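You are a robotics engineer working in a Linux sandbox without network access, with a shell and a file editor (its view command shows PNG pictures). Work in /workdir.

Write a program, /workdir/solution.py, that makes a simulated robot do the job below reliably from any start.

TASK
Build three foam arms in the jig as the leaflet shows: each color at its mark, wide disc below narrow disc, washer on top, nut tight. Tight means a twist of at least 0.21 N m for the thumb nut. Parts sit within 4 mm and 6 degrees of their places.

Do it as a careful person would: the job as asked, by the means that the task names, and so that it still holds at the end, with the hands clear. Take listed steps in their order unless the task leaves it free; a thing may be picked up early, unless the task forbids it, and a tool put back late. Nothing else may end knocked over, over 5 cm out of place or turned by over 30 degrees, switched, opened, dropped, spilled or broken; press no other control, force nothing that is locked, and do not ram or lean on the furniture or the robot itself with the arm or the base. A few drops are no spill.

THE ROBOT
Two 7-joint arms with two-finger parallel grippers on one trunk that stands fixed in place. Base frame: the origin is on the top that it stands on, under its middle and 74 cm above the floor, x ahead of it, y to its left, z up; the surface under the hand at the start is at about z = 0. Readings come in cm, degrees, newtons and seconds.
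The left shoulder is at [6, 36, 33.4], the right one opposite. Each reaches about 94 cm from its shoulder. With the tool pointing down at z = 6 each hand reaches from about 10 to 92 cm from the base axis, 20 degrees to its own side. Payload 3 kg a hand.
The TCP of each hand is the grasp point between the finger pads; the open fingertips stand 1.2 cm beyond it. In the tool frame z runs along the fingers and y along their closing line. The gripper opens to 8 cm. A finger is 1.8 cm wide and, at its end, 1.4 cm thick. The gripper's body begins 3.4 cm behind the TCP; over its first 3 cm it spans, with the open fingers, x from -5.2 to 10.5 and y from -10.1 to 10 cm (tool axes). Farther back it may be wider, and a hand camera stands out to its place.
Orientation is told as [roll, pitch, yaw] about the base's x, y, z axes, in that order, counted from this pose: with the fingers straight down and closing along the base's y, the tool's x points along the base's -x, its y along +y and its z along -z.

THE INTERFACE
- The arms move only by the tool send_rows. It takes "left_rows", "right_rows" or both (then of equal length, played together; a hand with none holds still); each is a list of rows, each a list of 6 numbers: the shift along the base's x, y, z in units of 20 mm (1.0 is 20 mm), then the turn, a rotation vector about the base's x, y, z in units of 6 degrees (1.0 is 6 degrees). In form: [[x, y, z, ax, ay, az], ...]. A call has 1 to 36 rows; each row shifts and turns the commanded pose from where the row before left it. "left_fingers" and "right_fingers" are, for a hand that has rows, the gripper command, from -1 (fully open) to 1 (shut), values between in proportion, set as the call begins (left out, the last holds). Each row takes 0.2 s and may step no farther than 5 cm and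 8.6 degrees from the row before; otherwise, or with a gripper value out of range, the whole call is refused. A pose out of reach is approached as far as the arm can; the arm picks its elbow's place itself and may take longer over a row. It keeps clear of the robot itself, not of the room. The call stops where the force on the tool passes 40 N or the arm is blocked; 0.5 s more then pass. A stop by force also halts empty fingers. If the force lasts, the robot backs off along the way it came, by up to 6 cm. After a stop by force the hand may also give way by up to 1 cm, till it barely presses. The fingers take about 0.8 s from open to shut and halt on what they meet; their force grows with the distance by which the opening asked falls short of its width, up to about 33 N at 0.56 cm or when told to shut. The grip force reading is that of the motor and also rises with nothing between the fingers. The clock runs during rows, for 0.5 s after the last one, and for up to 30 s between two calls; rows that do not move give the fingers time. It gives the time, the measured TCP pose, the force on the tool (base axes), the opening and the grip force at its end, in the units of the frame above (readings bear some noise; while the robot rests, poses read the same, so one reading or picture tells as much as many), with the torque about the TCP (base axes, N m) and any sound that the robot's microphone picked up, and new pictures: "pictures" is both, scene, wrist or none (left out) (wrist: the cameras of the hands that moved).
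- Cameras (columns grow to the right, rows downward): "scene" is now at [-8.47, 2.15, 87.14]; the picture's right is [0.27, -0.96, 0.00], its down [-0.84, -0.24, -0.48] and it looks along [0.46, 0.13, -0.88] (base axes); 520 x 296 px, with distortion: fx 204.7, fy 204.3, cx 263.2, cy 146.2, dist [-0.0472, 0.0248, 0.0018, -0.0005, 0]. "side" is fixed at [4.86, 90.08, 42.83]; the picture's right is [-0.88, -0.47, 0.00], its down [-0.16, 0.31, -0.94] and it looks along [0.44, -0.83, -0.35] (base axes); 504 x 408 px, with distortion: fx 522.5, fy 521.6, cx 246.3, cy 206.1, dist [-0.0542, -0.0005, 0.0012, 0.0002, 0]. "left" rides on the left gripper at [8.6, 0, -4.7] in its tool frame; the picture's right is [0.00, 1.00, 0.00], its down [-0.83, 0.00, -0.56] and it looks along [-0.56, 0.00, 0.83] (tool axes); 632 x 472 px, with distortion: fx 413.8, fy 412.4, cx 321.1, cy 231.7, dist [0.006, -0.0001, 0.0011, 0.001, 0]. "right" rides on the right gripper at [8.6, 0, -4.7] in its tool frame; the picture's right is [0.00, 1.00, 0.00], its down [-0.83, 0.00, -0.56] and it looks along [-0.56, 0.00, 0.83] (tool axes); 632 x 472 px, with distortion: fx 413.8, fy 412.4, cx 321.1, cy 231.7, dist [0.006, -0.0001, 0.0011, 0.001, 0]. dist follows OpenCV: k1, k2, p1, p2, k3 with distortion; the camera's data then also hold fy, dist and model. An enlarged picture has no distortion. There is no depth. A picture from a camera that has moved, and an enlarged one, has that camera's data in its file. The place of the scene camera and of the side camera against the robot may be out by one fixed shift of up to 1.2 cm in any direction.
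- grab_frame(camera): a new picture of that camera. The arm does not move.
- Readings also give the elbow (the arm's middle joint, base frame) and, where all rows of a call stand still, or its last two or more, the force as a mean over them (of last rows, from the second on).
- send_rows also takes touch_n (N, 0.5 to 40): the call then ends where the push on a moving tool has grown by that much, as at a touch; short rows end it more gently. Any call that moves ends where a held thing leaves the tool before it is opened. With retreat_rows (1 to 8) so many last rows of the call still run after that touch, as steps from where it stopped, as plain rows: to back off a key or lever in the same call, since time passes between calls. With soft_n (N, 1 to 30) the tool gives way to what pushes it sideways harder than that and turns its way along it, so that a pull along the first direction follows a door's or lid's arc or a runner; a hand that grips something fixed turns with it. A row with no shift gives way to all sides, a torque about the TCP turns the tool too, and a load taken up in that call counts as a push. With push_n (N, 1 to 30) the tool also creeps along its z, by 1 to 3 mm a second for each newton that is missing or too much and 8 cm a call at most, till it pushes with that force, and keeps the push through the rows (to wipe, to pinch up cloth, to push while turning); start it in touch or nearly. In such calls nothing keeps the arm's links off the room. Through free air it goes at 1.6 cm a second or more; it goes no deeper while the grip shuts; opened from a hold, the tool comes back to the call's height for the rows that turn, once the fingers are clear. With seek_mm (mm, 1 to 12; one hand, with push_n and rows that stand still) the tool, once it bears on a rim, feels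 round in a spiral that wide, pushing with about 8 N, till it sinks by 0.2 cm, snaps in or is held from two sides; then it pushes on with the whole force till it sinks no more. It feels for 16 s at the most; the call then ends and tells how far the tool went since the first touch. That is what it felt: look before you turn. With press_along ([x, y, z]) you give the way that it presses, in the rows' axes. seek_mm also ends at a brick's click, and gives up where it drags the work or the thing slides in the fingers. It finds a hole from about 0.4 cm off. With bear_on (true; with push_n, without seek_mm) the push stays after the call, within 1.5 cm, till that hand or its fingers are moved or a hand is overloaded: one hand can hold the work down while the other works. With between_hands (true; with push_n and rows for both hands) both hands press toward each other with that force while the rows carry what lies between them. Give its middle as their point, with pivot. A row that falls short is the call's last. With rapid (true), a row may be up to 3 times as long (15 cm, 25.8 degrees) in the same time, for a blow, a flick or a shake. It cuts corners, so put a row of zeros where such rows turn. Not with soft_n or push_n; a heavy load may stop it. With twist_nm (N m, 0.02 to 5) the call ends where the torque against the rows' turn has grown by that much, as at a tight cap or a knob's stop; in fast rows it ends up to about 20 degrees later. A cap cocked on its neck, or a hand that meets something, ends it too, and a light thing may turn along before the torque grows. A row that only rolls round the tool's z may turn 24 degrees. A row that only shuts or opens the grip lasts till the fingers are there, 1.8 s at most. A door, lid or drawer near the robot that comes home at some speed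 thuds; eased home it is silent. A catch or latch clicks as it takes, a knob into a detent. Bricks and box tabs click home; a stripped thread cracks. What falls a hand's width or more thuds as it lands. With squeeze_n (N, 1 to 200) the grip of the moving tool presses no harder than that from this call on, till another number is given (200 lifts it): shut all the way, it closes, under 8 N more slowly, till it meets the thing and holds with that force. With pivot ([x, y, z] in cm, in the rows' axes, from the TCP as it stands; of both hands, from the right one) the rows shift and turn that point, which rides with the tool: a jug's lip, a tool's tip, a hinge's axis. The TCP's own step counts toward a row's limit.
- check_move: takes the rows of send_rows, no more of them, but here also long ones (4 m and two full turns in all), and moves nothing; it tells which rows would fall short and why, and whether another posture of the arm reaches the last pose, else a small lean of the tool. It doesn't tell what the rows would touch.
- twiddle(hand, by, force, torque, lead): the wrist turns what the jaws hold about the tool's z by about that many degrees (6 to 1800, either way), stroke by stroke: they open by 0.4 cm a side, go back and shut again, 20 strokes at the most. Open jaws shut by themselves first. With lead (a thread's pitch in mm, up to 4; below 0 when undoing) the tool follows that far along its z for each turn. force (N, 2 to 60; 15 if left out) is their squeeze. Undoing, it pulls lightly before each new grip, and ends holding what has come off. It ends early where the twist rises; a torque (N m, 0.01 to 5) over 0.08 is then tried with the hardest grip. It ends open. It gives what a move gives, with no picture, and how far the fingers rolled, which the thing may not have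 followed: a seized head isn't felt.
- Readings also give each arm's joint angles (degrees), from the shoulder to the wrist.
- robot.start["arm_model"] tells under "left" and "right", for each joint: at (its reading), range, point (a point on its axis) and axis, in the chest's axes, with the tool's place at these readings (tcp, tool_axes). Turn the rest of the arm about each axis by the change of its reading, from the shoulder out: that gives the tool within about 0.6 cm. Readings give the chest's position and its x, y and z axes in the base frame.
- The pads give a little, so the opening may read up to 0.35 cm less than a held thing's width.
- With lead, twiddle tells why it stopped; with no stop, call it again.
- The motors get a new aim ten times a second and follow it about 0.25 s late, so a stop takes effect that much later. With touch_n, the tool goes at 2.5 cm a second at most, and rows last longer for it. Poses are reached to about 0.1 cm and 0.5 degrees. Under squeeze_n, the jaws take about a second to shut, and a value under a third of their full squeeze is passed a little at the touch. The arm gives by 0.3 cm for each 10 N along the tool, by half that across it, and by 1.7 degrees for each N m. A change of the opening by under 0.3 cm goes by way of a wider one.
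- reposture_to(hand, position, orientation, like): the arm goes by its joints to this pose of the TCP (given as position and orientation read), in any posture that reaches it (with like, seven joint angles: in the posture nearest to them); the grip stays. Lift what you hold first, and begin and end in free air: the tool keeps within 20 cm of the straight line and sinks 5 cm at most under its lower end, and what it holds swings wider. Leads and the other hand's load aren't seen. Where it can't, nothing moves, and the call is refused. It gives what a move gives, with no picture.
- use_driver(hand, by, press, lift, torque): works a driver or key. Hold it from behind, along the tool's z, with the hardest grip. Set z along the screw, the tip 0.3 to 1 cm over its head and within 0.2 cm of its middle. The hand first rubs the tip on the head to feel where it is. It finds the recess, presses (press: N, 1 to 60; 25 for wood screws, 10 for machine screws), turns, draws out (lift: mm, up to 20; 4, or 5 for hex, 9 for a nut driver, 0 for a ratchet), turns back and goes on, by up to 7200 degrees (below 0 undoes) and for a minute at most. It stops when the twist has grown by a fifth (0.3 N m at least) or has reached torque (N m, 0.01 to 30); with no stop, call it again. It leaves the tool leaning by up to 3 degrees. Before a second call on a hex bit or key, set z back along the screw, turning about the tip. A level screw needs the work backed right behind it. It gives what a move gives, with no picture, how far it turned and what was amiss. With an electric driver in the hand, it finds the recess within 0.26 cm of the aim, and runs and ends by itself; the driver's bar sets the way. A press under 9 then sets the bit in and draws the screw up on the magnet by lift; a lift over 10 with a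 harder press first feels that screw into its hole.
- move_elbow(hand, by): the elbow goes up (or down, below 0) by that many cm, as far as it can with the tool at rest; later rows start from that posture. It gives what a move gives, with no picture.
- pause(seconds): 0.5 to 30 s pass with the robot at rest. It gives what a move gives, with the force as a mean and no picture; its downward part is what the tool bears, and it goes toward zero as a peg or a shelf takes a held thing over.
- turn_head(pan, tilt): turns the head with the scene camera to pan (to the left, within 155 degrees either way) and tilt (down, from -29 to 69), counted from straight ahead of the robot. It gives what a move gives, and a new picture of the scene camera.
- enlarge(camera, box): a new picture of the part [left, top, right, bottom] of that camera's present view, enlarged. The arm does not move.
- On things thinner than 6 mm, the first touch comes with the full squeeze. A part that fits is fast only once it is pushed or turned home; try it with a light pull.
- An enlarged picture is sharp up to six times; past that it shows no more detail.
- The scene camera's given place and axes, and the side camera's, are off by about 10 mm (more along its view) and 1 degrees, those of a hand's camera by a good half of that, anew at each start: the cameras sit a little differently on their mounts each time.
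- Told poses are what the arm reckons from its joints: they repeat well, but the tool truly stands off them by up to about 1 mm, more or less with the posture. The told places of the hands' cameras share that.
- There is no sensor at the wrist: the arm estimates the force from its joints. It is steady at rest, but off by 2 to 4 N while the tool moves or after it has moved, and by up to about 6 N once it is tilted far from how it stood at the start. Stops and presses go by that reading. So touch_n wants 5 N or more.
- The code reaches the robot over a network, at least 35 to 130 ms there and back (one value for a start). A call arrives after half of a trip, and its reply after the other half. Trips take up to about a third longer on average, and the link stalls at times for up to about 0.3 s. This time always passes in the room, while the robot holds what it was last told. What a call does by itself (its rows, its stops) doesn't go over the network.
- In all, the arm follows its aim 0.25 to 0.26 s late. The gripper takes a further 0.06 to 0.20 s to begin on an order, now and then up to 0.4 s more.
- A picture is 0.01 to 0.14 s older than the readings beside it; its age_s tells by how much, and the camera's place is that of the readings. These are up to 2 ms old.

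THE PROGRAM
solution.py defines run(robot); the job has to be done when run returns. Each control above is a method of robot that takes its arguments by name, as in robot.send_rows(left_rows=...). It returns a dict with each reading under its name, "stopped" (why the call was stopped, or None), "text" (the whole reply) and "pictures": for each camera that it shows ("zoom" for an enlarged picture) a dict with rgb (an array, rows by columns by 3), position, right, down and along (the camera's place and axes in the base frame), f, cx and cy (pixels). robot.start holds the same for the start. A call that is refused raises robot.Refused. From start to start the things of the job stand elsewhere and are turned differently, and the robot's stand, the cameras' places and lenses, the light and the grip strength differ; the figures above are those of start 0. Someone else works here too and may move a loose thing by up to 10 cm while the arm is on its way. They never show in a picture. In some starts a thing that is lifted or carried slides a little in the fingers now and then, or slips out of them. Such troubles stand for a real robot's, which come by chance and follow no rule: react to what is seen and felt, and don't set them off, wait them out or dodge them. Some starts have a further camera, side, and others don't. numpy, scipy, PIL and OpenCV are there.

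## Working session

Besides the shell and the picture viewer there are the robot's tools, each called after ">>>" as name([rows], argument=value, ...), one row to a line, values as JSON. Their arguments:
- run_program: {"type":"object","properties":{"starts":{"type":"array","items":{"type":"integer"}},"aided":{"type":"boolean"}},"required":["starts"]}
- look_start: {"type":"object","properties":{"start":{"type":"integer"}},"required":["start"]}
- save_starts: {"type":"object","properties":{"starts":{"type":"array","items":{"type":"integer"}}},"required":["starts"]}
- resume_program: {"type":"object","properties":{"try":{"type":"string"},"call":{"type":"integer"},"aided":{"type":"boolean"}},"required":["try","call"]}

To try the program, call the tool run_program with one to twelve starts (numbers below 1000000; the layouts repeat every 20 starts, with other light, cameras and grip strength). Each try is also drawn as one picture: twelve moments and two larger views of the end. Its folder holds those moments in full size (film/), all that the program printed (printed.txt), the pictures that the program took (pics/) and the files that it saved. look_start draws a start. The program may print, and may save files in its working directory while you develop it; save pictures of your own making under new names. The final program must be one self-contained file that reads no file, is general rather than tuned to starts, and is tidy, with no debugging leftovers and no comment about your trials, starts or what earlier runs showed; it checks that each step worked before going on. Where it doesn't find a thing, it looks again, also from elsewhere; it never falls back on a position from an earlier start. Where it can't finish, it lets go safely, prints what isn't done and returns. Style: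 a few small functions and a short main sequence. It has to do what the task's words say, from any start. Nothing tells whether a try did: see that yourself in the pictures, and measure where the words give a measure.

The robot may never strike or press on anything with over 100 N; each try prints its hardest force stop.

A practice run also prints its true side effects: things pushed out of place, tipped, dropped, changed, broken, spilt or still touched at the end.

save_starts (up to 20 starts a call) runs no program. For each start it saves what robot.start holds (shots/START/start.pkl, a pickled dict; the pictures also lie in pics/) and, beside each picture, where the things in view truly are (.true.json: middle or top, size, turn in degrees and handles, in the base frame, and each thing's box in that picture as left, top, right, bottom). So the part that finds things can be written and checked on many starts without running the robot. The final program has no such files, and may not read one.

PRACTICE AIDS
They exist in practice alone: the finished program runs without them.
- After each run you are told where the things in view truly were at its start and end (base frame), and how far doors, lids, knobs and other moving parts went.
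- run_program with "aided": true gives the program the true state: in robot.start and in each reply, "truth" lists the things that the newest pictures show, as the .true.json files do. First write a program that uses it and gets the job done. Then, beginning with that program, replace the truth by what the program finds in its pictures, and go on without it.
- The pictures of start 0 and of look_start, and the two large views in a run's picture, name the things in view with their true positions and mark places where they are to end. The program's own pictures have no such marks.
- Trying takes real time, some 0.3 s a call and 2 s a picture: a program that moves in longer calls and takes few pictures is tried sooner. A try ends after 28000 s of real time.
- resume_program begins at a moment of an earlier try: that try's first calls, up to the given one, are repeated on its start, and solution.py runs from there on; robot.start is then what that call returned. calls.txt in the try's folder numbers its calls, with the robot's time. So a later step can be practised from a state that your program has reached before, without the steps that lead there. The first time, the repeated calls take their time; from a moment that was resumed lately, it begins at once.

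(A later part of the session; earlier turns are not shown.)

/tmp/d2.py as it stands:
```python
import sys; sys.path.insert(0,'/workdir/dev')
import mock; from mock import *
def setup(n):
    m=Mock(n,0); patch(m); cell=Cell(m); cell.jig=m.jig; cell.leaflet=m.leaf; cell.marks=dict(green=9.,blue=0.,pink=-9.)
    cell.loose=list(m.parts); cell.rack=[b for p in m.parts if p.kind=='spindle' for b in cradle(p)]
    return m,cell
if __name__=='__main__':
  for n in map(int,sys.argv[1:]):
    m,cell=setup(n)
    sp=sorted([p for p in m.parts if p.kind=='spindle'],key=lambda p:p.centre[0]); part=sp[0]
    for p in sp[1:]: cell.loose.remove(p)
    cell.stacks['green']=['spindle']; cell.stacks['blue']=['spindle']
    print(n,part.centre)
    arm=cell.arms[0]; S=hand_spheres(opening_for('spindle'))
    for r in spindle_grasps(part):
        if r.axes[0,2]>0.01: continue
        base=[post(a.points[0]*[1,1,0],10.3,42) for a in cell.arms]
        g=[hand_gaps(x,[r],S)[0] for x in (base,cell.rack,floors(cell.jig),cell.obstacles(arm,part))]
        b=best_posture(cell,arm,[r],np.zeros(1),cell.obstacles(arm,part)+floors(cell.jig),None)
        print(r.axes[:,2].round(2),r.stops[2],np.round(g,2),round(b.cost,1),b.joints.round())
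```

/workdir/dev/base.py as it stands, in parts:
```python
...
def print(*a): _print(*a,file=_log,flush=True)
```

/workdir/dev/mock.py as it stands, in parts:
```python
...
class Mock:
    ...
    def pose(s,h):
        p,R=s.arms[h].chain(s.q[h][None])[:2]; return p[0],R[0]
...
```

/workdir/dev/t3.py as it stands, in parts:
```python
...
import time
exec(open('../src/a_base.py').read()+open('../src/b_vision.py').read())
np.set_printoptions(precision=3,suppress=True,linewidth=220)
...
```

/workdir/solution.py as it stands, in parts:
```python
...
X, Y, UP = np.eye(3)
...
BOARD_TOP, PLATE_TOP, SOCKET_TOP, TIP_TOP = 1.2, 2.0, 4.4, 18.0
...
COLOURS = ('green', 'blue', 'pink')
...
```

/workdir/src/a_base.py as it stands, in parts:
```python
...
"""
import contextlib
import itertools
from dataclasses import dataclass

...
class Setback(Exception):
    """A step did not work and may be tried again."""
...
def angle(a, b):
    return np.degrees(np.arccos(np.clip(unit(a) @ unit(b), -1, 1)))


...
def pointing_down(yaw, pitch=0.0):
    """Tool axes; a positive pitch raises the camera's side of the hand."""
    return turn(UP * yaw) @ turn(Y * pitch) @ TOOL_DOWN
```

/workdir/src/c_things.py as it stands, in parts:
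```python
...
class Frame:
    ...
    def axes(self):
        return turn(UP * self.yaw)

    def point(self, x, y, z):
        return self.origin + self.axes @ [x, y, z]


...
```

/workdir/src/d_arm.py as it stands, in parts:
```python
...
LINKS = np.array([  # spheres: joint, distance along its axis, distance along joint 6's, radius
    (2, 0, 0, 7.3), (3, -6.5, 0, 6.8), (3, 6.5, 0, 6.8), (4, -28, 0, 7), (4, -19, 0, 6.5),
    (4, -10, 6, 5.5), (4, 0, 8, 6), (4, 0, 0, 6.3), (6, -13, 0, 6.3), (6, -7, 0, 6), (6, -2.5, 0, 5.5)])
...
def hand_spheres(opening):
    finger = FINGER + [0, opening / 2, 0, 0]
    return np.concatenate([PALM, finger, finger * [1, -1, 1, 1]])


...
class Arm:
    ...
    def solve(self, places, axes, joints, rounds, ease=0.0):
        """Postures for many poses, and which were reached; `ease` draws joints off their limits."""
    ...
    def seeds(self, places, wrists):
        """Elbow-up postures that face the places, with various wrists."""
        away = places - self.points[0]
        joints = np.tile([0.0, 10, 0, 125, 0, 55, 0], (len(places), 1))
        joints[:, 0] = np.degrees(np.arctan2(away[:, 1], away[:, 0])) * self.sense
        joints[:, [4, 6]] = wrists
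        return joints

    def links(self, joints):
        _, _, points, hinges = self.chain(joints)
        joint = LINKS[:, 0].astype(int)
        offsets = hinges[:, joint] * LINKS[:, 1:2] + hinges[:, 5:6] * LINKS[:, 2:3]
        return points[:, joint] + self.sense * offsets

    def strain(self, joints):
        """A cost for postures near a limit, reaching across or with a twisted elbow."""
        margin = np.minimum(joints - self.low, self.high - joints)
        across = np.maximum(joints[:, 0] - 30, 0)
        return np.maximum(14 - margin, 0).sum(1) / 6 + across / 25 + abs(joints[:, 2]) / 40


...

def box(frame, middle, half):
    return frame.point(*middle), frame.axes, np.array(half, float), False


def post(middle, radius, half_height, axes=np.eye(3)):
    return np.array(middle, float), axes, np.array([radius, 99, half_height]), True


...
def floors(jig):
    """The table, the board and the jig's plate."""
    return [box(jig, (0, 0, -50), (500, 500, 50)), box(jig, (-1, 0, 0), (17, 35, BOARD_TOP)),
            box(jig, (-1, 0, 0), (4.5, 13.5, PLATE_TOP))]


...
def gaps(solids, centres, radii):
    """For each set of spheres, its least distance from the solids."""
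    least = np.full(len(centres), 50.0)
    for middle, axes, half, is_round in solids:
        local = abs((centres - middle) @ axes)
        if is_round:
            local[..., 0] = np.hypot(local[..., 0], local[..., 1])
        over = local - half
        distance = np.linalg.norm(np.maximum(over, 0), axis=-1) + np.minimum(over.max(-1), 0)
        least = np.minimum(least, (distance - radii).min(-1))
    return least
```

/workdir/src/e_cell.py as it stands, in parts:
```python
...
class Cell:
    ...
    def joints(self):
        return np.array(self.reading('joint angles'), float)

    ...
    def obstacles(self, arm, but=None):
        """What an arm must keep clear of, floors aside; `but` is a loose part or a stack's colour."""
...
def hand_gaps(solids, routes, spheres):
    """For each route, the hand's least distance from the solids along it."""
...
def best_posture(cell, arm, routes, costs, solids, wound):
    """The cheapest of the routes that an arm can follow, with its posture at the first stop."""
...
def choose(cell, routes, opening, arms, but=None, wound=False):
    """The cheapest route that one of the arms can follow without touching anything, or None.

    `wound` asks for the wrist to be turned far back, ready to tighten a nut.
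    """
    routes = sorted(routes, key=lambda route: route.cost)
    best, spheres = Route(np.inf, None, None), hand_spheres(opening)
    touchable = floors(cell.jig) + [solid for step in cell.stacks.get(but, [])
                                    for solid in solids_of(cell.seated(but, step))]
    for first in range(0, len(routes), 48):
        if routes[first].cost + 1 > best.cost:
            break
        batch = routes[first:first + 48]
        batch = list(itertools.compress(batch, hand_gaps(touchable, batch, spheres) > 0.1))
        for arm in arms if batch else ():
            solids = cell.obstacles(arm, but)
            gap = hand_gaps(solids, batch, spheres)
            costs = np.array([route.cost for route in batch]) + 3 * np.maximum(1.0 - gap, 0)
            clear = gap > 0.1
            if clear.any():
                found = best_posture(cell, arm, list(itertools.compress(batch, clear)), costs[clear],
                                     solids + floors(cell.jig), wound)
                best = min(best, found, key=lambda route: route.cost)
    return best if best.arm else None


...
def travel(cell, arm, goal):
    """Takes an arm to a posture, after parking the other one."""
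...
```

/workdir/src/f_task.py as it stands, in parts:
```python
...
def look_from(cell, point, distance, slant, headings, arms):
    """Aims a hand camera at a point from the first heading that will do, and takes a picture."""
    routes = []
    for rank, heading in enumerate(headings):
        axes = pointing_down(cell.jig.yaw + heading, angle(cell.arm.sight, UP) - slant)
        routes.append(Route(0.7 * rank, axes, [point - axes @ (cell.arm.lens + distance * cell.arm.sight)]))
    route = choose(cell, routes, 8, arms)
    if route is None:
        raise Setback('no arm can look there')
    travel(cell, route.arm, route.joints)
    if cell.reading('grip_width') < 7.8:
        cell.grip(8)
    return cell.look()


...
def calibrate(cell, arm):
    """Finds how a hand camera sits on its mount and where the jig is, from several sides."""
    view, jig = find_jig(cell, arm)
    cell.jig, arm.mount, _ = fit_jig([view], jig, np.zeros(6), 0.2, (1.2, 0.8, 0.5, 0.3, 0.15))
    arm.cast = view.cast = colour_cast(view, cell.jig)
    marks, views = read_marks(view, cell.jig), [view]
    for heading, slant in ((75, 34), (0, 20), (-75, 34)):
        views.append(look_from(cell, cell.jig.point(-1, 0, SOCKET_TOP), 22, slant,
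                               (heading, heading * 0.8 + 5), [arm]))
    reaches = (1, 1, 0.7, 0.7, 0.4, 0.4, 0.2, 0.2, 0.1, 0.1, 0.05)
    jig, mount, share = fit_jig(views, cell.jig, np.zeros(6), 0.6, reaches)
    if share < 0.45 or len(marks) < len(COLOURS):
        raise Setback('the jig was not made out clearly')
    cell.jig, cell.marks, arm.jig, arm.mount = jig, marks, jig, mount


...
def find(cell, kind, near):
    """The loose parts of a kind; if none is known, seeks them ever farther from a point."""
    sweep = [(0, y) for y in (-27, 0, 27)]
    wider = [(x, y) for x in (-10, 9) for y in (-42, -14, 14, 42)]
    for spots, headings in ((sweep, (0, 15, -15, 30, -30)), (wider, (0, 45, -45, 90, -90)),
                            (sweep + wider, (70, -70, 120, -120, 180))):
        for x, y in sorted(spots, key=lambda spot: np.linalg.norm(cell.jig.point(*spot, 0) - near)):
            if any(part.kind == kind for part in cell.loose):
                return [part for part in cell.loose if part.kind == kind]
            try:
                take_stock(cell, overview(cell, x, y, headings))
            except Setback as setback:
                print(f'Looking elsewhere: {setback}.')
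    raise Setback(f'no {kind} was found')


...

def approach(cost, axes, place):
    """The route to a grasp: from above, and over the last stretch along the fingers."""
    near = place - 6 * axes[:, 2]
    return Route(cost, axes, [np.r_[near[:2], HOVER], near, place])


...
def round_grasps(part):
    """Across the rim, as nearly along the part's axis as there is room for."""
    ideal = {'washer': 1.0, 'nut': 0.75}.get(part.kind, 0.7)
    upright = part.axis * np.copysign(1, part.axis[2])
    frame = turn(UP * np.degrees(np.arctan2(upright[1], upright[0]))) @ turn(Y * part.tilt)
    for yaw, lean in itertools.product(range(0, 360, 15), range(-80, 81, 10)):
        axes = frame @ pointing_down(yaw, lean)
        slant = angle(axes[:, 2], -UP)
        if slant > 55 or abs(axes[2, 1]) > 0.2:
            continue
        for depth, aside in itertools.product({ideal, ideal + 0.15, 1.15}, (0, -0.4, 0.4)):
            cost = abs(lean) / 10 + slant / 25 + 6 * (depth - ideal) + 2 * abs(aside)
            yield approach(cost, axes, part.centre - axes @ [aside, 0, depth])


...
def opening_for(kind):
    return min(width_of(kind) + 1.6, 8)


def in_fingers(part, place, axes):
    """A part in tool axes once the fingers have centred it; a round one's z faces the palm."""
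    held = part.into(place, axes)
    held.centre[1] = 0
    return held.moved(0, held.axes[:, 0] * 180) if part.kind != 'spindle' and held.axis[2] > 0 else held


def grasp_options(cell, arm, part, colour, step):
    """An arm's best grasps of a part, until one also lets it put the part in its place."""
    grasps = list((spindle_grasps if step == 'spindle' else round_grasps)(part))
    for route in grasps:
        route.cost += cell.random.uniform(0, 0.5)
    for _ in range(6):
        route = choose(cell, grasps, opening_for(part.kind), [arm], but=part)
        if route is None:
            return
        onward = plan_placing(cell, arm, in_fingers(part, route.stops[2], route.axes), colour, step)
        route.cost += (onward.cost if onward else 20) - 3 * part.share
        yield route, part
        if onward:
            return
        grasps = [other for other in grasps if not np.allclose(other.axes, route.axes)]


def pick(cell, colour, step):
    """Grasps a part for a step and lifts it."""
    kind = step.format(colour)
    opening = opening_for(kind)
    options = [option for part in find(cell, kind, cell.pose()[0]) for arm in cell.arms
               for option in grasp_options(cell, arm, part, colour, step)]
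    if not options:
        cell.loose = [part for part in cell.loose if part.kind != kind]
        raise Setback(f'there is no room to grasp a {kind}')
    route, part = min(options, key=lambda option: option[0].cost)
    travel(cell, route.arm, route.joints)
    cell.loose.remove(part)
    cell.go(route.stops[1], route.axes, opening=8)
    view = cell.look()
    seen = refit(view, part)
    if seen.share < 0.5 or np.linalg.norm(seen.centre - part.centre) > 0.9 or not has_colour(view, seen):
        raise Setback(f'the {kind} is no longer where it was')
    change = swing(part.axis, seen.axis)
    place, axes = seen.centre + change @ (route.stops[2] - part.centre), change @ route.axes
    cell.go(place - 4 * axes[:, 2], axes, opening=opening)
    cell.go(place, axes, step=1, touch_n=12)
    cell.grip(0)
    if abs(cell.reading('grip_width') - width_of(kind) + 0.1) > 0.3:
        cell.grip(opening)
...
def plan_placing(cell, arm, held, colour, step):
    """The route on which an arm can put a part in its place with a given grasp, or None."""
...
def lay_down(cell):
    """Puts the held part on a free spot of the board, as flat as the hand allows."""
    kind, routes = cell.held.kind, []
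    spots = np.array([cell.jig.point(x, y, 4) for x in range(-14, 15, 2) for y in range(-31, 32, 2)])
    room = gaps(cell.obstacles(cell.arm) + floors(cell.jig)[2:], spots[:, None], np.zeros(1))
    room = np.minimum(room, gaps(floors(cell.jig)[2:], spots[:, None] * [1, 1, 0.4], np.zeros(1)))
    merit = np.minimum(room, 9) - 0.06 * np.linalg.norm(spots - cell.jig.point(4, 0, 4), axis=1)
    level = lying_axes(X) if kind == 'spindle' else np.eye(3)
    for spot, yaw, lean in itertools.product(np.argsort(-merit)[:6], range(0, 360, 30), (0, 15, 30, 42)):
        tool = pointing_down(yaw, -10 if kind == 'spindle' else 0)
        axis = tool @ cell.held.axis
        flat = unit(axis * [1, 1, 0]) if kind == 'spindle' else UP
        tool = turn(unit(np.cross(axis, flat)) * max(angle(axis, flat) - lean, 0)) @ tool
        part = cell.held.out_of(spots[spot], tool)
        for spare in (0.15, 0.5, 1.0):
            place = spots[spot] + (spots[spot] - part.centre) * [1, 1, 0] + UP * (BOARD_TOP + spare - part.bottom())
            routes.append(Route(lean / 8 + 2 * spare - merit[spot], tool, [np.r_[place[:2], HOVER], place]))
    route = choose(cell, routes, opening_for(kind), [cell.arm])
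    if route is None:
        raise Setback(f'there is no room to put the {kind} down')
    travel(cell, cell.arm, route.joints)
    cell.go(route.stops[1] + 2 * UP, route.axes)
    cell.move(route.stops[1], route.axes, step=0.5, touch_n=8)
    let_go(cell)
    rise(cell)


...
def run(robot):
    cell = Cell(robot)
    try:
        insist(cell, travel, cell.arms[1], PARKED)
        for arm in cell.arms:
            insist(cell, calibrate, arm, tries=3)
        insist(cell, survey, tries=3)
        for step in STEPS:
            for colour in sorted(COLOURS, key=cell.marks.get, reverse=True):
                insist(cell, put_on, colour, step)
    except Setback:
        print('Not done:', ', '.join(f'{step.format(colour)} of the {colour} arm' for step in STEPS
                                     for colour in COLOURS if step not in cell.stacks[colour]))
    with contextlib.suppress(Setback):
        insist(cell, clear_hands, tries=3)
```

```bash
cd /workdir && export OMP_NUM_THREADS=1 OPENBLAS_NUM_THREADS=1 && V=1 timeout 100 python3 -u dev/mock.py 10 | cut -c1-150 | head -14; cat > /tmp/d4.py <<'E'
import sys; sys.path.insert(0,'/workdir/dev'); sys.path.insert(0,'/tmp')
from d2 import *
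m,cell=setup(0)
cell.loose=[p for p in cell.loose if p.kind!='spindle']
for c in COLOURS: cell.stacks[c]=['spindle']
part=[p for p in cell.loose if p.kind=='wide green disc'][0]
for arm in cell.arms:
    t=time.time()
    r=choose(cell,list(round_grasps(part)),7.4,[arm],but=part); print(arm.name,r.cost,r.joints,r.axes[:,2],time.time()-t)
    for p in r.stops:
        q,ok=arm.solve(p[None],r.axes[None],r.joints[None],10); L=arm.links(q)
        print('      ',q[0].round(),ok,np.array([gaps(cell.obstacles(arm)+floors(cell.jig),L[:,i:i+1],LINKS[i:i+1,3])[0] for i in range(len(LINKS))]))
    t=time.time()
    o=plan_placing(cell,arm,in_fingers(part,r.stops[2],r.axes),'green','wide {} disc'); print('  onward',o.cost,o.joints,o.stops,time.time()-t)
E
python3 /tmp/d4.py
```

```text
== start 10 [31.  0.  0.] 15
   2.7 repost right [ 32.9 -36.   73. ] [  0. -30.   0.  85.   0. 125.   0.]
   5.7 repost left [32.9 36.  73. ] [  0. -30.   0.  85.   0. 125.   0.]
   8.0 repost right [38.   4.9 34.5] [ 43.   7.   2. 107.  19.  87.  40.]
  10.8 repost right [29.1 -3.6 17.8] [ 47. -10.   8. 156.   2.  34. -22.]
  13.6 repost right [29.6 -0.  18.3] [ 48.  -2.   6. 144.  16.  48.  42.]
  16.7 repost right [27.8  3.  17.8] [ 52.  -2.   9. 147.   1.  35. 115.]
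  19.5 repost right [ 46.6 -14.6  50.8] [ 28. -18.   0. 112.  -1.  86.  55.]
  22.0 repost right [ 32.9 -36.   73. ] [  0. -30.   0.  85.   0. 125.   0.]
  24.1 repost left [38.   5.  34.5] [ 32.  -4.   5. 120.  17.  88.  32.]
At 24 s: no arm can look there.
At 26 s: no arm can look there.
At 27 s: no arm can look there.
Not done: spindle of the green arm, spindle of the blue arm, spindle of the pink arm, wide green disc of the green arm, wide blue disc of the blue arm
right 4.524493238591388 [ 30.8 -29.9   0.6 160.    0.8  69.8   0.9] [-0.3 -0.2 -0.9] 2.227008104324341
       [ 31. -30.   1. 160.   1.  70.   1.] [ True] [ 4.6  3.3 14.4 15.5 10.3  8.8 11.7 10.1 18.8 16.8 15.7]
       [ 31.  -3.   1. 165.   1.  38.   1.] [ True] [11.9 11.2 16.4 10.6  6.   8.1 11.1  9.5 16.  14.7 11.4]
       [ 31.   9.   1. 167.   1.  24.   1.] [ True] [15.2 14.5 15.   9.5  6.1  8.4  9.2  7.4 14.4  9.5  5.8]
  onward 2.8637083262686422 [52.9 27.7  5.3 91.9 11.4 75.6 38.7] [array([36.2, 19.1, 24. ]), array([36.2, 19.1, 14.6])] 0.16034770011901855
left 2.8113941248540146 [  42.6   21.2   30.1  107.5  -12.8   54.7 -101.5] [ 0.  0. -1.] 0.7865495681762695
       [  43.   21.   30.  107.  -13.   55. -101.] [ True] [13.6 13.5  9.6 10.4 10.9  8.9  7.3 12.8  9.2  8.7  9.2]
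       [ 47.  36.  24. 110. -22.  39. -96.] [ True] [11.6 13.1  7.9 12.9 13.8 10.9  8.2 13.3  8.4  8.7  9.2]
       [ 49.  43.  21. 108. -26.  34. -93.] [ True] [11.1 13.5  7.3 13.8 14.8 11.7  8.7 12.1  8.4  8.7  6.5]
  onward 4.501910018843794 [  29.5  -28.6    0.   162.     0.    46.6 -120.5] [array([36., 19., 24.]), array([36., 19., 15.])] 0.42241358757019043
```

```bash
cd /workdir && python3 - <<'E'
f='src/d_arm.py'; s=open(f).read()
s=s.replace("np.array([radius, 99, half_height]), True","np.array([radius, radius, half_height]), True")
s=s.replace('''    """For each set of spheres, its least distance from the solids."""
    least = np.full(len(centres), 50.0)
    for middle, axes, half, is_round in solids:
        local = abs((centres - middle) @ axes)
        if is_round:
            local[..., 0] = np.hypot(local[..., 0], local[..., 1])
        over = local - half
        distance = np.linalg.norm(np.maximum(over, 0), axis=-1) + np.minimum(over.max(-1), 0)
        least = np.minimum(least, (distance - radii).min(-1))
    return least
''','''    """For each set of spheres, its least distance from the solids, as far as that matters."""
    least = np.full(len(centres), AMPLE)
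    low, high = centres.min((0, 1)), centres.max((0, 1))
    for middle, axes, half, is_round in solids:
        if np.linalg.norm(middle.clip(low, high) - middle) > np.linalg.norm(half) + radii.max() + AMPLE:
            continue
        x, y, z = np.moveaxis(abs((centres - middle) @ axes), -1, 0)
        over = np.array([np.hypot(x, y) - half[0], z - half[2]] if is_round
                        else [x - half[0], y - half[1], z - half[2]])
        distance = np.sqrt((np.maximum(over, 0) ** 2).sum(0)) + np.minimum(over.max(0), 0)
        least = np.minimum(least, (distance - radii).min(-1))
    return least
''')
s=s.replace("def box(frame, middle, half):","AMPLE = 9.0\n\n\ndef box(frame, middle, half):")
open(f,'w').write(s)
f='src/e_cell.py'; s=open(f).read()
s=s.replace("routes[first].cost + 1 > best.cost","routes[first].cost + 2.5 > best.cost")
open(f,'w').write(s)
f='src/f_task.py'; s=open(f).read()
s=s.replace("""    for heading, slant in ((75, 34), (0, 20), (-75, 34)):
        views.append(look_from(cell, cell.jig.point(-1, 0, SOCKET_TOP), 22, slant,
                               (heading, heading * 0.8 + 5), [arm]))
""","""    for headings, slant in (((75, 60, 90, 45, 30), 34), ((0, 15, -15), 20), ((-75, -60, -90, -45, -30), 34)):
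        views.append(look_from(cell, cell.jig.point(-1, 0, SOCKET_TOP), 22, slant, headings, [arm]))
""")
s=s.replace("""            cost = abs(lean) / 10 + slant / 25 + 6 * (depth - ideal) + 2 * abs(aside)
""","""            cost = abs(lean) / 10 + slant / 25 + 6 * (depth - ideal) + 2 * abs(aside)
            cost += 10 * (part.kind == 'nut' and (lean != 0 or aside != 0 or depth > 1))
""")
s=s.replace("merit = np.minimum(room, 9) - 0.06","merit = room - 0.06")
open(f,'w').write(s)
E
cat > dev/mockall.sh <<'E'
export OMP_NUM_THREADS=1 OPENBLAS_NUM_THREADS=1; cd /workdir
python3 -u dev/mock.py 0 1 2 3 4 5 6 7 8 9 > /tmp/m1.txt 2>&1 &
python3 -u dev/mock.py 10 11 12 13 14 15 16 17 18 19 > /tmp/m2.txt 2>&1; wait
E
nohup bash dev/mockall.sh >/dev/null 2>&1 &
sleep 420; grep -v "released nut" /tmp/m1.txt /tmp/m2.txt -h | cut -c1-130 | uniq -f3 -c | head -100
```

```text
      1 == start 0 [36. 10.  0.] 15
      1    time 687 calls 451 cpu 42 max 10.5
      1 == start 1 [36.  5.  0.] 15
      1    time 662 calls 455 cpu 19 max 3.3
      1 == start 2 [31.  0.  0.] 15
      1    laid down spindle [41.  -5.   2.9] tilt 90
      1 At 130 s: the spindle lay badly in the fingers.
      1    laid down spindle [41.  -5.   2.9] tilt 90
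      1 At 156 s: the spindle lay badly in the fingers.
      1    laid down spindle [41.  -5.   2.9] tilt 90
      1 At 182 s: the spindle lay badly in the fingers.
      1    laid down spindle [41.  -5.   2.9] tilt 90
      1 At 208 s: the spindle lay badly in the fingers.
      1    laid down spindle [41.  -5.   2.9] tilt 90
      1 At 234 s: the spindle lay badly in the fingers.
      1    laid down spindle [41.  -5.   2.9] tilt 90
      1 At 261 s: the spindle lay badly in the fingers.
      1    laid down spindle [41.  -5.   2.9] tilt 90
      1 At 287 s: the spindle lay badly in the fingers.
      1    laid down spindle [41.  -5.   2.9] tilt 90
      1 At 313 s: the spindle lay badly in the fingers.
      1 Not done: spindle of the pink arm, wide green disc of the green arm, wide blue disc of the blue arm, wide pink disc of the pink ar
      1    time 316 calls 314 cpu 21 max 2.2
      1 == start 3 [36.  0.  0.] 15
      1    time 665 calls 456 cpu 16 max 2.2
      1 == start 4 [31.  0.  0.] 15
      1    laid down spindle [41.  -1.   2.9] tilt 90
      1 At 130 s: the spindle lay badly in the fingers.
      1    laid down spindle [41.  -1.   2.9] tilt 90
      1 At 156 s: the spindle lay badly in the fingers.
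      1    !! row not reached right [ 23.4 -38.1   9.8] [-11.5 -10.3 -14.4 172.   24.4  52.5  13.7]
      1    !! row not reached right [ 23.4 -38.1  14.5] [-14.8 -23.8 -14.1 172.   17.2  63.6  21.3]
      1    !! row not reached right [ 23.4 -38.1  19.3] [-17.1 -34.4 -13.1 172.   14.4  74.9  26.2]
      1    laid down wide green disc [ 25.  -31.    2.6] tilt 0
      1 At 211 s: the wide green disc lay badly in the fingers.
      1    laid down nut [ 39.  -23.    2.1] tilt 0
      1 At 708 s: the nut lay badly in the fingers.
      1    time 818 calls 552 cpu 84 max 30.0
      1 == start 5 [36.  5.  0.] 15
      1    time 664 calls 454 cpu 13 max 2.0
      1 == start 6 [36.  5.  0.] 15
      1    time 667 calls 453 cpu 21 max 2.9
      1 == start 7 [36.  5.  0.] 15
      1    time 652 calls 451 cpu 15 max 2.4
      1 == start 8 [36.  5.  0.] 15
      1    time 653 calls 451 cpu 15 max 1.6
      1 == start 9 [36.  5.  0.] 15
      1    time 679 calls 452 cpu 36 max 7.6
      1 == start 10 [31.  0.  0.] 15
      1    laid down spindle [41.  -3.   2.9] tilt 90
      1 At 130 s: the spindle lay badly in the fingers.
      1    laid down spindle [41.  -3.   2.9] tilt 90
      1 At 156 s: the spindle lay badly in the fingers.
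      1    laid down spindle [41.  -3.   2.9] tilt 90
      1 At 182 s: the spindle lay badly in the fingers.
      1    laid down spindle [41.  -3.   2.9] tilt 90
      1 At 209 s: the spindle lay badly in the fingers.
      1    laid down spindle [41.  -3.   2.9] tilt 90
      1 At 235 s: the spindle lay badly in the fingers.
      1    laid down spindle [41.  -3.   2.9] tilt 90
      1 At 261 s: the spindle lay badly in the fingers.
      1    laid down spindle [41.  -3.   2.9] tilt 90
      1 At 287 s: the spindle lay badly in the fingers.
      1    laid down spindle [41.  -3.   2.9] tilt 90
      1 At 314 s: the spindle lay badly in the fingers.
      1 Not done: spindle of the pink arm, wide green disc of the green arm, wide blue disc of the blue arm, wide pink disc of the pink ar
      1    time 317 calls 306 cpu 21 max 2.2
      1 == start 11 [36.  5.  0.] 15
      1    time 669 calls 453 cpu 24 max 5.0
      1 == start 12 [36. -5.  0.] 15
      1    laid down wide green disc [46.  -6.   4.2] tilt 15
      1 At 174 s: the wide green disc lay badly in the fingers.
      1    !! row not reached right [ 33.2 -39.6  10.6] [ -5.4 -11.7  -3.2 172.    6.2  28.7  15.8]
      1    time 745 calls 501 cpu 67 max 15.2
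      1 == start 13 [36.  5.  0.] 15
      1    time 660 calls 450 cpu 14 max 2.1
      1 == start 14 [36.  5.  0.] 15
      1    time 687 calls 453 cpu 47 max 12.0
      1 == start 15 [36.  5.  0.] 15
      1    time 678 calls 453 cpu 34 max 7.7
      1 == start 16 [36.  5.  0.] 15
      1    !! row not reached right [ 24.4 -32.9  10.1] [  3.1 -11.1 -11.3 172.   26.1  51.4  -3.2]
      1    !! row not reached right [ 24.4 -32.9  14.7] [  0.2 -23.9 -11.  172.   19.5  62.2   3.9]
      1    !! row not reached right [ 24.4 -32.9  19.4] [ -1.9 -34.1 -10.2 172.   16.6  73.1   8.7]
      1    !! row not reached right [ 35.8 -34.1  16.1] [  2.  -23.7  -3.3 172.   26.7  34.3  51.4]
      1    !! row not reached right [ 35.8 -34.1  12.2] [  7.5 -13.7  -6.3 172.   35.7  25.4  43.5]
      1    !! row not reached right [ 35.8 -32.5  14.7] [ 11.1 -20.7  -9.  172.   27.   29.3  53.7]
      1    !! row not reached right [ 35.8 -32.5  19.4] [  6.4 -31.   -6.5 172.   19.9  40.1  60.4]
      1    time 667 calls 451 cpu 30 max 8.3
      1 == start 17 [36. 15.  0.] 15
      1    time 712 calls 456 cpu 56 max 12.9
      1 == start 18 [36.  0.  0.] 15
      1    !! row not reached right [ 33.6 -21.6  12.9] [ 28.6 -14.3  -1.3 172.   -0.9  22.1 -31.9]
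      1    time 656 calls 455 cpu 21 max 2.7
      1 == start 19 [36.  5.  0.] 15
      1    time 659 calls 452 cpu 17 max 3.5
```

```bash
cd /workdir && python3 - <<'E'
f='src/d_arm.py'; s=open(f).read()
s=s.replace("np.maximum(14 - margin, 0).sum(1) / 6 + across","(np.maximum(14 - margin, 0) ** 2).sum(1) / 25 + across")
open(f,'w').write(s)
f='src/a_base.py'; s=open(f).read()
s=s.replace("import contextlib\n","import contextlib\nimport copy\n")
open(f,'w').write(s)
f='src/f_task.py'; s=open(f).read()
s=s.replace("cost = abs(lean) / 10 + slant / 25","cost = abs(lean) / 6 + slant / 25")
a=s.index("def grasp_options"); b=s.index("    travel(cell, route.arm, route.joints)\n    cell.loose.remove(part)")
s=s[:a]+'''def grasp_options(cell, arm, part, colour, step):
    """An arm's best grasps of a part; one that does not let it place the part costs a detour."""
    grasps = list((spindle_grasps if step == 'spindle' else round_grasps)(part))
    for route in grasps:
        route.cost += cell.random.uniform(0, 0.5)
    while route := choose(cell, grasps, opening_for(part.kind), [arm], but=part):
        onward = plan_placing(cell, arm, in_fingers(part, route.stops[2], route.axes), colour, step)
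        route.cost += (onward.cost if onward else DETOUR) - 3 * part.share
        yield route
        if onward or step != 'spindle':
            return
        grasps = [other for other in grasps if angle(other.axes[:, 1], route.axes[:, 1]) > 5]


def plan_pick(cell, colour, step):
    """The best route to a part for a step, and the part; the spindles still to come count too."""
    options = []
    for part in (part for part in cell.loose if part.kind == step.format(colour)):
        routes = [route for arm in cell.arms for route in grasp_options(cell, arm, part, colour, step)]
        if routes:
            options.append((min(routes, key=lambda route: route.cost), part))
    later = [other for other in cell.marks if other != colour and not cell.stacks[other]]
    for route, part in sorted(options, key=lambda option: option[0].cost) if later else ():
        then = copy.copy(cell)
        then.loose = [other for other in cell.loose if other is not part]
        then.stacks = {**cell.stacks, colour: [step]}
        following, _ = plan_pick(then, later[0], step)
        if following and following.cost < DETOUR / 2:
            break
        route.cost += DETOUR
    return min(options, key=lambda option: option[0].cost, default=(None, None))


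def pick(cell, colour, step):
    """Grasps a part for a step and lifts it."""
    kind = step.format(colour)
    opening = opening_for(kind)
    find(cell, kind, cell.pose()[0])
    route, part = plan_pick(cell, colour, step)
    if route is None:
        cell.loose = [part for part in cell.loose if part.kind != kind]
        raise Setback(f'there is no room to grasp a {kind}')
'''+s[b:]
s=s.replace("def approach(cost, axes, place):","DETOUR = 40\n\n\ndef approach(cost, axes, place):")
s=s.replace("""                return [part for part in cell.loose if part.kind == kind]
""","""                return
""").replace('''"""The loose parts of a kind; if none is known, seeks them ever farther from a point."""''','''"""Unless a loose part of a kind is known, seeks one ever farther from a point."""''')
s=s.replace("for colour in sorted(COLOURS, key=cell.marks.get, reverse=True):","for colour in cell.marks:")
open(f,'w').write(s)
E
cat > dev/mockall.sh <<'E'
export OMP_NUM_THREADS=1 OPENBLAS_NUM_THREADS=1; cd /workdir
python3 -u dev/mock.py $1 > /tmp/m1.txt 2>&1 &
python3 -u dev/mock.py $2 > /tmp/m2.txt 2>&1; wait
grep -v "released nut" /tmp/m1.txt /tmp/m2.txt -h | cut -c1-130 | head -${3:-70}
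E
timeout 560 bash dev/mockall.sh "2 4 16" "10 12 18 0"
```

```text
== start 2 [31.  0.  0.] 15
   laid down spindle [41.  -5.   2.9] tilt 90
At 133 s: the spindle lay badly in the fingers.
   !! row not reached right [ 23.2 -38.8   9.6] [ -7.5  -9.8 -20.4 172.   22.2  52.   13.8]
   !! row not reached right [ 23.2 -38.8  14.4] [-11.2 -23.7 -20.2 172.   13.9  63.1  22.4]
   !! row not reached right [ 23.2 -38.8  19.2] [-13.8 -34.5 -18.6 172.   11.   74.4  27.6]
   laid down wide green disc [41.  -1.   3.3] tilt 15
At 188 s: the wide green disc lay badly in the fingers.
   laid down nut [ 37. -23.   2.] tilt 0
At 541 s: the nut lay badly in the fingers.
   laid down nut [ 39.  -23.    2.1] tilt 0
At 577 s: the nut lay badly in the fingers.
   time 797 calls 550 cpu 39 max 6.1
== start 4 [31.  0.  0.] 15
   laid down spindle [41.  -1.   2.9] tilt 90
At 134 s: the spindle lay badly in the fingers.
   !! row not reached right [ 23.6 -38.5   9.7] [-10.1  -9.5 -16.4 172.   23.9  52.3  13.5]
   !! row not reached right [ 23.6 -38.5  14.5] [-13.3 -23.  -16.4 172.   16.3  63.2  21.5]
   !! row not reached right [ 23.6 -38.5  19.2] [-15.6 -33.7 -15.2 172.   13.3  74.4  26.6]
   laid down wide green disc [ 25.  -31.    2.6] tilt 0
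At 187 s: the wide green disc lay badly in the fingers.
   laid down nut [ 39.  -23.    2.1] tilt 0
At 636 s: the nut lay badly in the fingers.
   time 748 calls 524 cpu 33 max 5.2
== start 16 [36.  5.  0.] 15
   !! row not reached right [ 35.8 -34.1  16.1] [  1.2 -23.6  -2.3 172.   27.4  34.4 -99.1]
   !! row not reached right [ 35.8 -34.1  12.2] [   6.5  -13.7   -5.1  172.    36.3   25.6 -106.9]
   !! row not reached right [ 35.8 -32.5  14.7] [ 10.  -20.6  -7.8 172.   27.8  29.4 -96.8]
   !! row not reached right [ 35.8 -32.5  19.4] [  5.5 -30.9  -5.4 172.   20.7  40.3 -90.2]
   time 675 calls 456 cpu 21 max 2.9
== start 10 [31.  0.  0.] 15
   laid down spindle [41.  -3.   2.9] tilt 90
At 133 s: the spindle lay badly in the fingers.
   time 691 calls 479 cpu 27 max 4.8
== start 12 [36. -5.  0.] 15
   laid down wide green disc [46.  -6.   4.2] tilt 15
At 165 s: the wide green disc lay badly in the fingers.
   time 698 calls 501 cpu 29 max 4.4
== start 18 [36.  0.  0.] 15
   time 662 calls 455 cpu 25 max 4.5
== start 0 [36. 10.  0.] 15
   time 666 calls 450 cpu 23 max 3.1
```

```bash
cd /workdir && export OMP_NUM_THREADS=1 && cat > /tmp/d5.py <<'E'
import sys; sys.path.insert(0,'/workdir/dev'); sys.path.insert(0,'/tmp')
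from d2 import *
m,cell=setup(10)
sp=sorted([p for p in m.parts if p.kind=='spindle'],key=lambda p:p.centre[0])
def show(cell,part,colour):
    for arm in cell.arms:
        print('  ',colour,part.centre,arm.name,[(round(r.cost,1),int(round(np.degrees(np.arcsin(-r.axes[0,2]))))) for r in grasp_options(cell,arm,part,colour,'spindle')])
for p in sp: show(cell,p,'green')
cell.stacks['green']=['spindle'];cell.stacks['blue']=['spindle']
for p in sp:
    cell.loose=[q for q in m.parts if q.kind!='spindle' or q is p]; show(cell,p,'pink')
for n,kind in((2,'wide green disc'),(12,'wide green disc'),(16,'wide blue disc')):
    m,cell=setup(n); cell.loose=[p for p in cell.loose if p.kind!='spindle']
    for c in COLOURS: cell.stacks[c]=['spindle']
    part=[p for p in cell.loose if p.kind==kind][0]; print(n,part.centre,part.tilt,[(p.kind[:8],p.centre) for p in cell.loose if 0<np.linalg.norm(p.centre-part.centre)<12])
    arm=cell.arms[1]
    for yaw in range(0,180,30):
        axes=pointing_down(yaw); r=approach(0,axes,part.centre+.7*UP); S=hand_spheres(7.4)
        base=[post(a.points[0]*[1,1,0],10.3,42) for a in cell.arms]
        g=[hand_gaps(x,[r],S)[0] for x in (base,floors(cell.jig),cell.obstacles(arm,part))]
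        b=best_posture(cell,arm,[r],np.zeros(1),cell.obstacles(arm,part)+floors(cell.jig),False)
        print('  ',yaw,np.round(g,1),round(b.cost,1),b.joints.round())
    for p in r.stops:
        q,ok=arm.solve(p[None],r.axes[None],arm.seeds(p[None],np.zeros((1,2))),40); L=arm.links(q)
        print('      ',q[0].round(),ok,np.array([gaps(cell.obstacles(arm)+floors(cell.jig),L[:,i:i+1],LINKS[i:i+1,3])[0] for i in range(len(LINKS))]))
E
python3 /tmp/d5.py
```

```text
   green [19.  25.   3.6] right []
   green [19.  25.   3.6] left []
   green [25.5 25.   3.6] right [(np.float64(2.6), 0)]
   green [25.5 25.   3.6] left []
   green [32.  25.   3.6] right [(np.float64(2.4), 0)]
   green [32.  25.   3.6] left [(np.float64(7.7), 21)]
   pink [19.  25.   3.6] right [(np.float64(46.2), 29)]
   pink [19.  25.   3.6] left []
   pink [25.5 25.   3.6] right [(np.float64(5.0), 0)]
   pink [25.5 25.   3.6] left [(np.float64(46.0), 30), (np.float64(47.4), 24)]
   pink [32.  25.   3.6] right [(np.float64(5.7), 0)]
   pink [32.  25.   3.6] left [(np.float64(43.0), 18), (np.float64(43.4), 24), (np.float64(43.5), 30), (np.float64(47.2), 12)]
2 [ 23.  -38.4   1.3] 0.0 [('wide pin', array([ 28.2, -30.9,   2.5]))]
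   0 [-5.9 -0.4 -5.9] inf [  41.   79.   90.   59.  -81.   96. -207.]
   30 [-2.2 -0.4 -2.2] inf [  42.   78.   89.   59.  -80.   95. -207.]
   60 [-3.5  0.2 -3.5] inf [  53.   54.   43.   61.  -34.   76. -207.]
   90 [-3.8  0.8 -3.8] inf [  72.   46.    9.   63.   -7.   71. -190.]
   120 [-2.   0.2 -2. ] inf [  77.   46.    1.   63.   -1.   71. -163.]
   150 [ 1.1 -0.4  0.1] inf [  78.   46.   -1.   63.    1.   71. -133.]
       [  67.   47.   17.   63.  -13.   72. -128.] [ True] [ 8.7  9.  -0.3  6.7  9.   3.6 -4.5  1.   2.2  0.9  1.4]
       [  66.   59.   18.   66.  -18.   57. -125.] [ True] [ 8.3  9.  -0.2  9.   9.   1.4 -6.3  0.8  0.6  0.9  1.4]
       [  66.   66.   18.   63.  -21.   54. -124.] [ True] [ 8.   9.  -0.3  9.   9.   1.3 -6.1  0.9  0.6  0.9  1.4]
12 [ 21.7 -36.7   2.5] 0.0 [('wide pin', array([ 33.1, -39.5,   2.5]))]
   0 [-7.6  0.8 -7.6] inf [  37.   80.   93.   67.  -82.   96. -207.]
   30 [-4.2  0.8 -4.2] inf [  37.   78.   90.   67.  -79.   94. -207.]
   60 [-4.5  0.8 -4.5] inf [  53.   47.   39.   70.  -29.   72. -207.]
   90 [-5.2  0.8 -5.2] inf [  72.   41.    9.   72.   -6.   68. -189.]
   120 [-4.   0.8 -4. ] inf [  77.   41.    1.   72.   -1.   67. -162.]
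   150 [-0.4  0.8 -0.4] inf [  79.   41.   -1.   72.    1.   67. -133.]
       [  67.   42.   16.   71.  -12.   68. -127.] [ True] [ 9.   9.   0.5  5.8  9.   4.7 -4.2  0.7  1.1 -0.6 -0.1]
       [  65.   54.   18.   75.  -18.   54. -124.] [ True] [ 8.8  9.   0.2  8.4  9.   2.2 -5.9  0.5 -0.9 -0.6 -0.1]
       [  65.   60.   18.   72.  -20.   51. -123.] [ True] [ 8.5  9.   0.1  9.   9.   2.1 -5.7  0.7 -0.9 -0.6 -0.1]
16 [ 37.7 -13.4   2.5] 0.0 [('narrow g', array([ 47.7, -18. ,   2.5])), ('narrow p', array([ 31.2, -13.5,   2.5]))]
   0 [ 9.   0.  -2.2] 4.8 [ 79.  13. -23. 116.   7.  51.  53.]
   30 [ 9.   0.2 -1.6] 4.8 [ 74.  13. -17. 117.   5.  51.  84.]
   60 [9.  0.8 0.5] 6.1 [ 85.  14. -29. 116.   9.  51. 111.]
   90 [ 9.   0.8 -0.7] inf [  24.   15.   34.  116.  -11.   52. -205.]
   120 [9.  0.8 0.3] 4.9 [  63.   13.   -5.  117.    2.   51. -184.]
   150 [9.  0.2 1. ] 4.8 [  73.   13.  -16.  117.    5.   51. -156.]
       [  45.   13.   13.  117.   -4.   51. -150.] [ True] [9. 9. 9. 9. 9. 9. 9. 9. 9. 9. 9.]
       [  39.   29.   18.  119.  -16.   34. -142.] [ True] [9.  9.  9.  9.  9.  9.  9.  6.  9.  6.5 4.5]
       [  38.   38.   18.  117.  -23.   29. -137.] [ True] [ 9.   9.   9.   9.   9.   9.   4.8 -0.   6.2  3.5  3.7]
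```

```bash
cd /workdir && cat dev/e5.py; for d in runs/00[5-9]_start0; do if diff -q <(tail -5 $d/solution.py) <(tail -5 dev/e5.py) >/dev/null; then echo $d; cut -c1-260 $d/log.txt $d/printed.txt | head -50; fi; done
```

```text
def chk(b,h,pts,R):
    rows=[]; s=b.pose(h)
    for p in pts:
        rows+=b.rows(h,p,R,step=100,turn=1000,start=s); s=(np.array(p,float),R)
    o=b.r.check_move(**{h+'_rows':rows}); print('chk',pts[-1],o['text'][:400], [k for k in o if k not in('text',)])
def run(robot):
    b=Bot(robot); h='right'
    b.go('left',[40,45,48],ori(0,0,0))
    b.go(h,[40,-10,32],ori(0,0,0))
    Rg=rot([1,0,0],10)@ori(0,0,90)
    repo(b,h,[32,22,20],Rg,[67,40,10,88,0,36,-10])
    for x,y in [(24,35.7),(24,40.7),(24,30.7),(24,25.7),(19,25.7),(26,35.7),(30.5,40.7),(37,40.7)]:
        chk(b,h,[[x+4,y,9],[x,y,9],[x,y,3.6]],Rg)
    b.go(h,[28,35.7,9],Rg)
    b.go(h,[24,35.7,9],Rg)
    b.snap('side','side')
    b.snap('scene','scene',[130,80,330,230])
    b.go(h,[32,22,20],Rg)
    repo(b,h,[40,-10,32],ori(0,0,0),[20,0,0,140,0,60,20])
    b.go(h,[40,-45,48],ori(0,0,0))
    h='left'
    repo(b,h,[33,32,14],Rg,[52,18,-19,166,138,-4,-15])
    for x,y in [(24,35.7),(24,40.7),(24,30.7),(24,25.7),(19,25.7),(26,35.7),(30.5,40.7),(37,40.7)]:
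        chk(b,h,[[x+4,y,9],[x,y,9],[x,y,3.6]],Rg)
runs/007_start0
left at [39.95 45.04 48.02] [-0.1, -0.1, 0.1] err [-0.05  0.04  0.02] [-0.1 -0.1  0.1] F [0.7, 0.2, 1.0] w 8.0 j [ -8. -38.  -5. 132.  -3.  85. -12.] []
right at [ 39.96 -10.    31.91] [0.1, 0.1, 0.1] err [-0.04  0.   -0.09] [0.1 0.1 0.1] F [2.1, 0.1, -0.5] w 8.0 j [ 28. -20.   9. 142.   4.  58.  34.] []
repo right [32, 22, 20] q [ 54.  20.  12. 115.   0.  36. -26.] 0.0 got [52.6, 20.5, 13.2, 114.9, -0.6, 36.0, -25.0] [32.0, 22.01, 19.98] dt 2.4 None []
chk [24, 35.7, 3.6] right hand would fall short: row 2, 3 (row 2: the arm would meet the robot's body; short by 2.4 cm and 0.0 degrees; no clear posture reaches the last pose from here; it does with the tool turned by [0.0, 30.0, 5.0] degrees about the base ax
chk [24, 40.7, 3.6] right hand would fall short: row 2, 3 (row 2: the arm would meet the other arm; short by 3.0 cm and 0.0 degrees; no clear posture reaches the last pose from here; it does with the tool turned by [21.0, 21.0, 4.0] degrees about the base axes
chk [24, 30.7, 3.6] right hand would fall short: row 2, 3 (row 2: the arm would meet the robot's body; short by 1.3 cm and 0.0 degrees; no clear posture reaches the last pose from here; it does with the tool turned by [0.0, 15.0, 3.0] degrees about the base ax
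chk [24, 25.7, 3.6] every row is in reach ['stopped', 'every row is in reach', 'truth', 'pictures']
chk [19, 25.7, 3.6] right hand would fall short: row 2, 3 (row 2: the arm would meet the robot's body; short by 1.3 cm and 0.0 degrees; no clear posture reaches the last pose from here; it does with the tool turned by [0.0, 15.0, 3.0] degrees about the base ax
chk [26, 35.7, 3.6] right hand would fall short: row 2, 3 (row 2: the arm would meet the robot's body; short by 0.4 cm and 0.0 degrees; no clear posture reaches the last pose from here; it does with the tool turned by [0.0, 15.0, 3.0] degrees about the base ax
chk [30.5, 40.7, 3.6] every row is in reach ['stopped', 'every row is in reach', 'truth', 'pictures']
chk [37, 40.7, 3.6] right hand would fall short: row 1 (row 1: the arm is stretched; short by 0.7 cm and 0.0 degrees; another posture of the arm reaches the last pose) ['stopped', 'right hand would fall short', 'truth', 'pictures']
right at [28.03 35.66  9.  ] [-0.1, -9.9, 90.0] err [ 0.03 -0.04  0.  ] [-0.1 -0.1 -0. ] F [0.0, -0.8, 0.6] w 8.0 j [ 64.  49.  10.  84.  -8.  38. -14.] []
right at [26.36 35.79  9.02] [0.2, -10.0, 90.0] err [2.36 0.09 0.02] [0.  0.2 0. ] F [0.6, -0.5, 0.0] w 8.0 j [ 65.  49.  10.  85.  -8.  37. -13.] []
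right at [31.97 21.96 19.95] [0.0, -10.0, 89.9] err [-0.03 -0.04 -0.05] [ 0.  -0.  -0.1] F [1.0, 0.3, -0.6] w 8.0 j [ 51.  21.  15. 115.  -2.  36. -24.] []
repo right [40, -10, 32] q [ 26. -20.  11. 142.   4.  58.  34.] 0.0 got [27.0, -20.1, 9.9, 141.6, 4.0, 58.4, 34.3] [40.04, -10.03, 31.99] dt 2.2 None []
right at [ 39.93 -45.04  47.99] [0.2, 0.0, 0.1] err [-0.07 -0.04 -0.01] [0.2 0.  0.1] F [-0.3, 1.6, -0.8] w 8.0 j [ 10. -40. -18. 132. -11.  87.  -3.] []
repo left [33, 32, 14] q [  2.   6.  19. 147. 158. -32. -50.] 0.0 got [3.7, 6.1, 17.8, 147.4, 158.5, -31.9, -49.9] [33.01, 31.97, 13.99] dt 5.2 None []
chk [24, 35.7, 3.6] left hand would fall short: row 2, 3 (row 2: the arm would meet the robot's body; short by 2.3 cm and 0.0 degrees; no clear posture reaches the last pose from here; it does with the tool turned by [-21.0, 21.0, 4.0] degrees about the base a
chk [24, 40.7, 3.6] left hand would fall short: row 2, 3 (row 2: the arm would meet the robot's body; short by 1.9 cm and 0.0 degrees; no clear posture reaches the last pose from here; it does with the tool turned by [-21.0, 21.0, 4.0] degrees about the base a
chk [24, 30.7, 3.6] left hand would fall short: row 2, 3 (row 2: the arm would meet the robot's body; short by 1.4 cm and 0.0 degrees; no clear posture reaches the last pose from here; it does with the tool turned by [0.0, 15.0, 3.0] degrees about the base axe
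chk [24, 25.7, 3.6] every row is in reach ['stopped', 'every row is in reach', 'truth', 'pictures']
chk [19, 25.7, 3.6] left hand would fall short: row 2, 3 (row 2: the arm would meet the robot's body; short by 1.5 cm and 0.0 degrees; no clear posture reaches the last pose from here; it does with the tool turned by [0.0, 15.0, 3.0] degrees about the base axe
chk [26, 35.7, 3.6] left hand would fall short: row 3 (row 3: the arm would meet the robot's body; short by 5.1 cm and 0.0 degrees; no clear posture reaches the last pose from here; it does with the tool turned by [-11.0, 10.0, 2.0] degrees about the base axes
chk [30.5, 40.7, 3.6] every row is in reach ['stopped', 'every row is in reach', 'truth', 'pictures']
chk [37, 40.7, 3.6] every row is in reach ['stopped', 'every row is in reach', 'truth', 'pictures']
```

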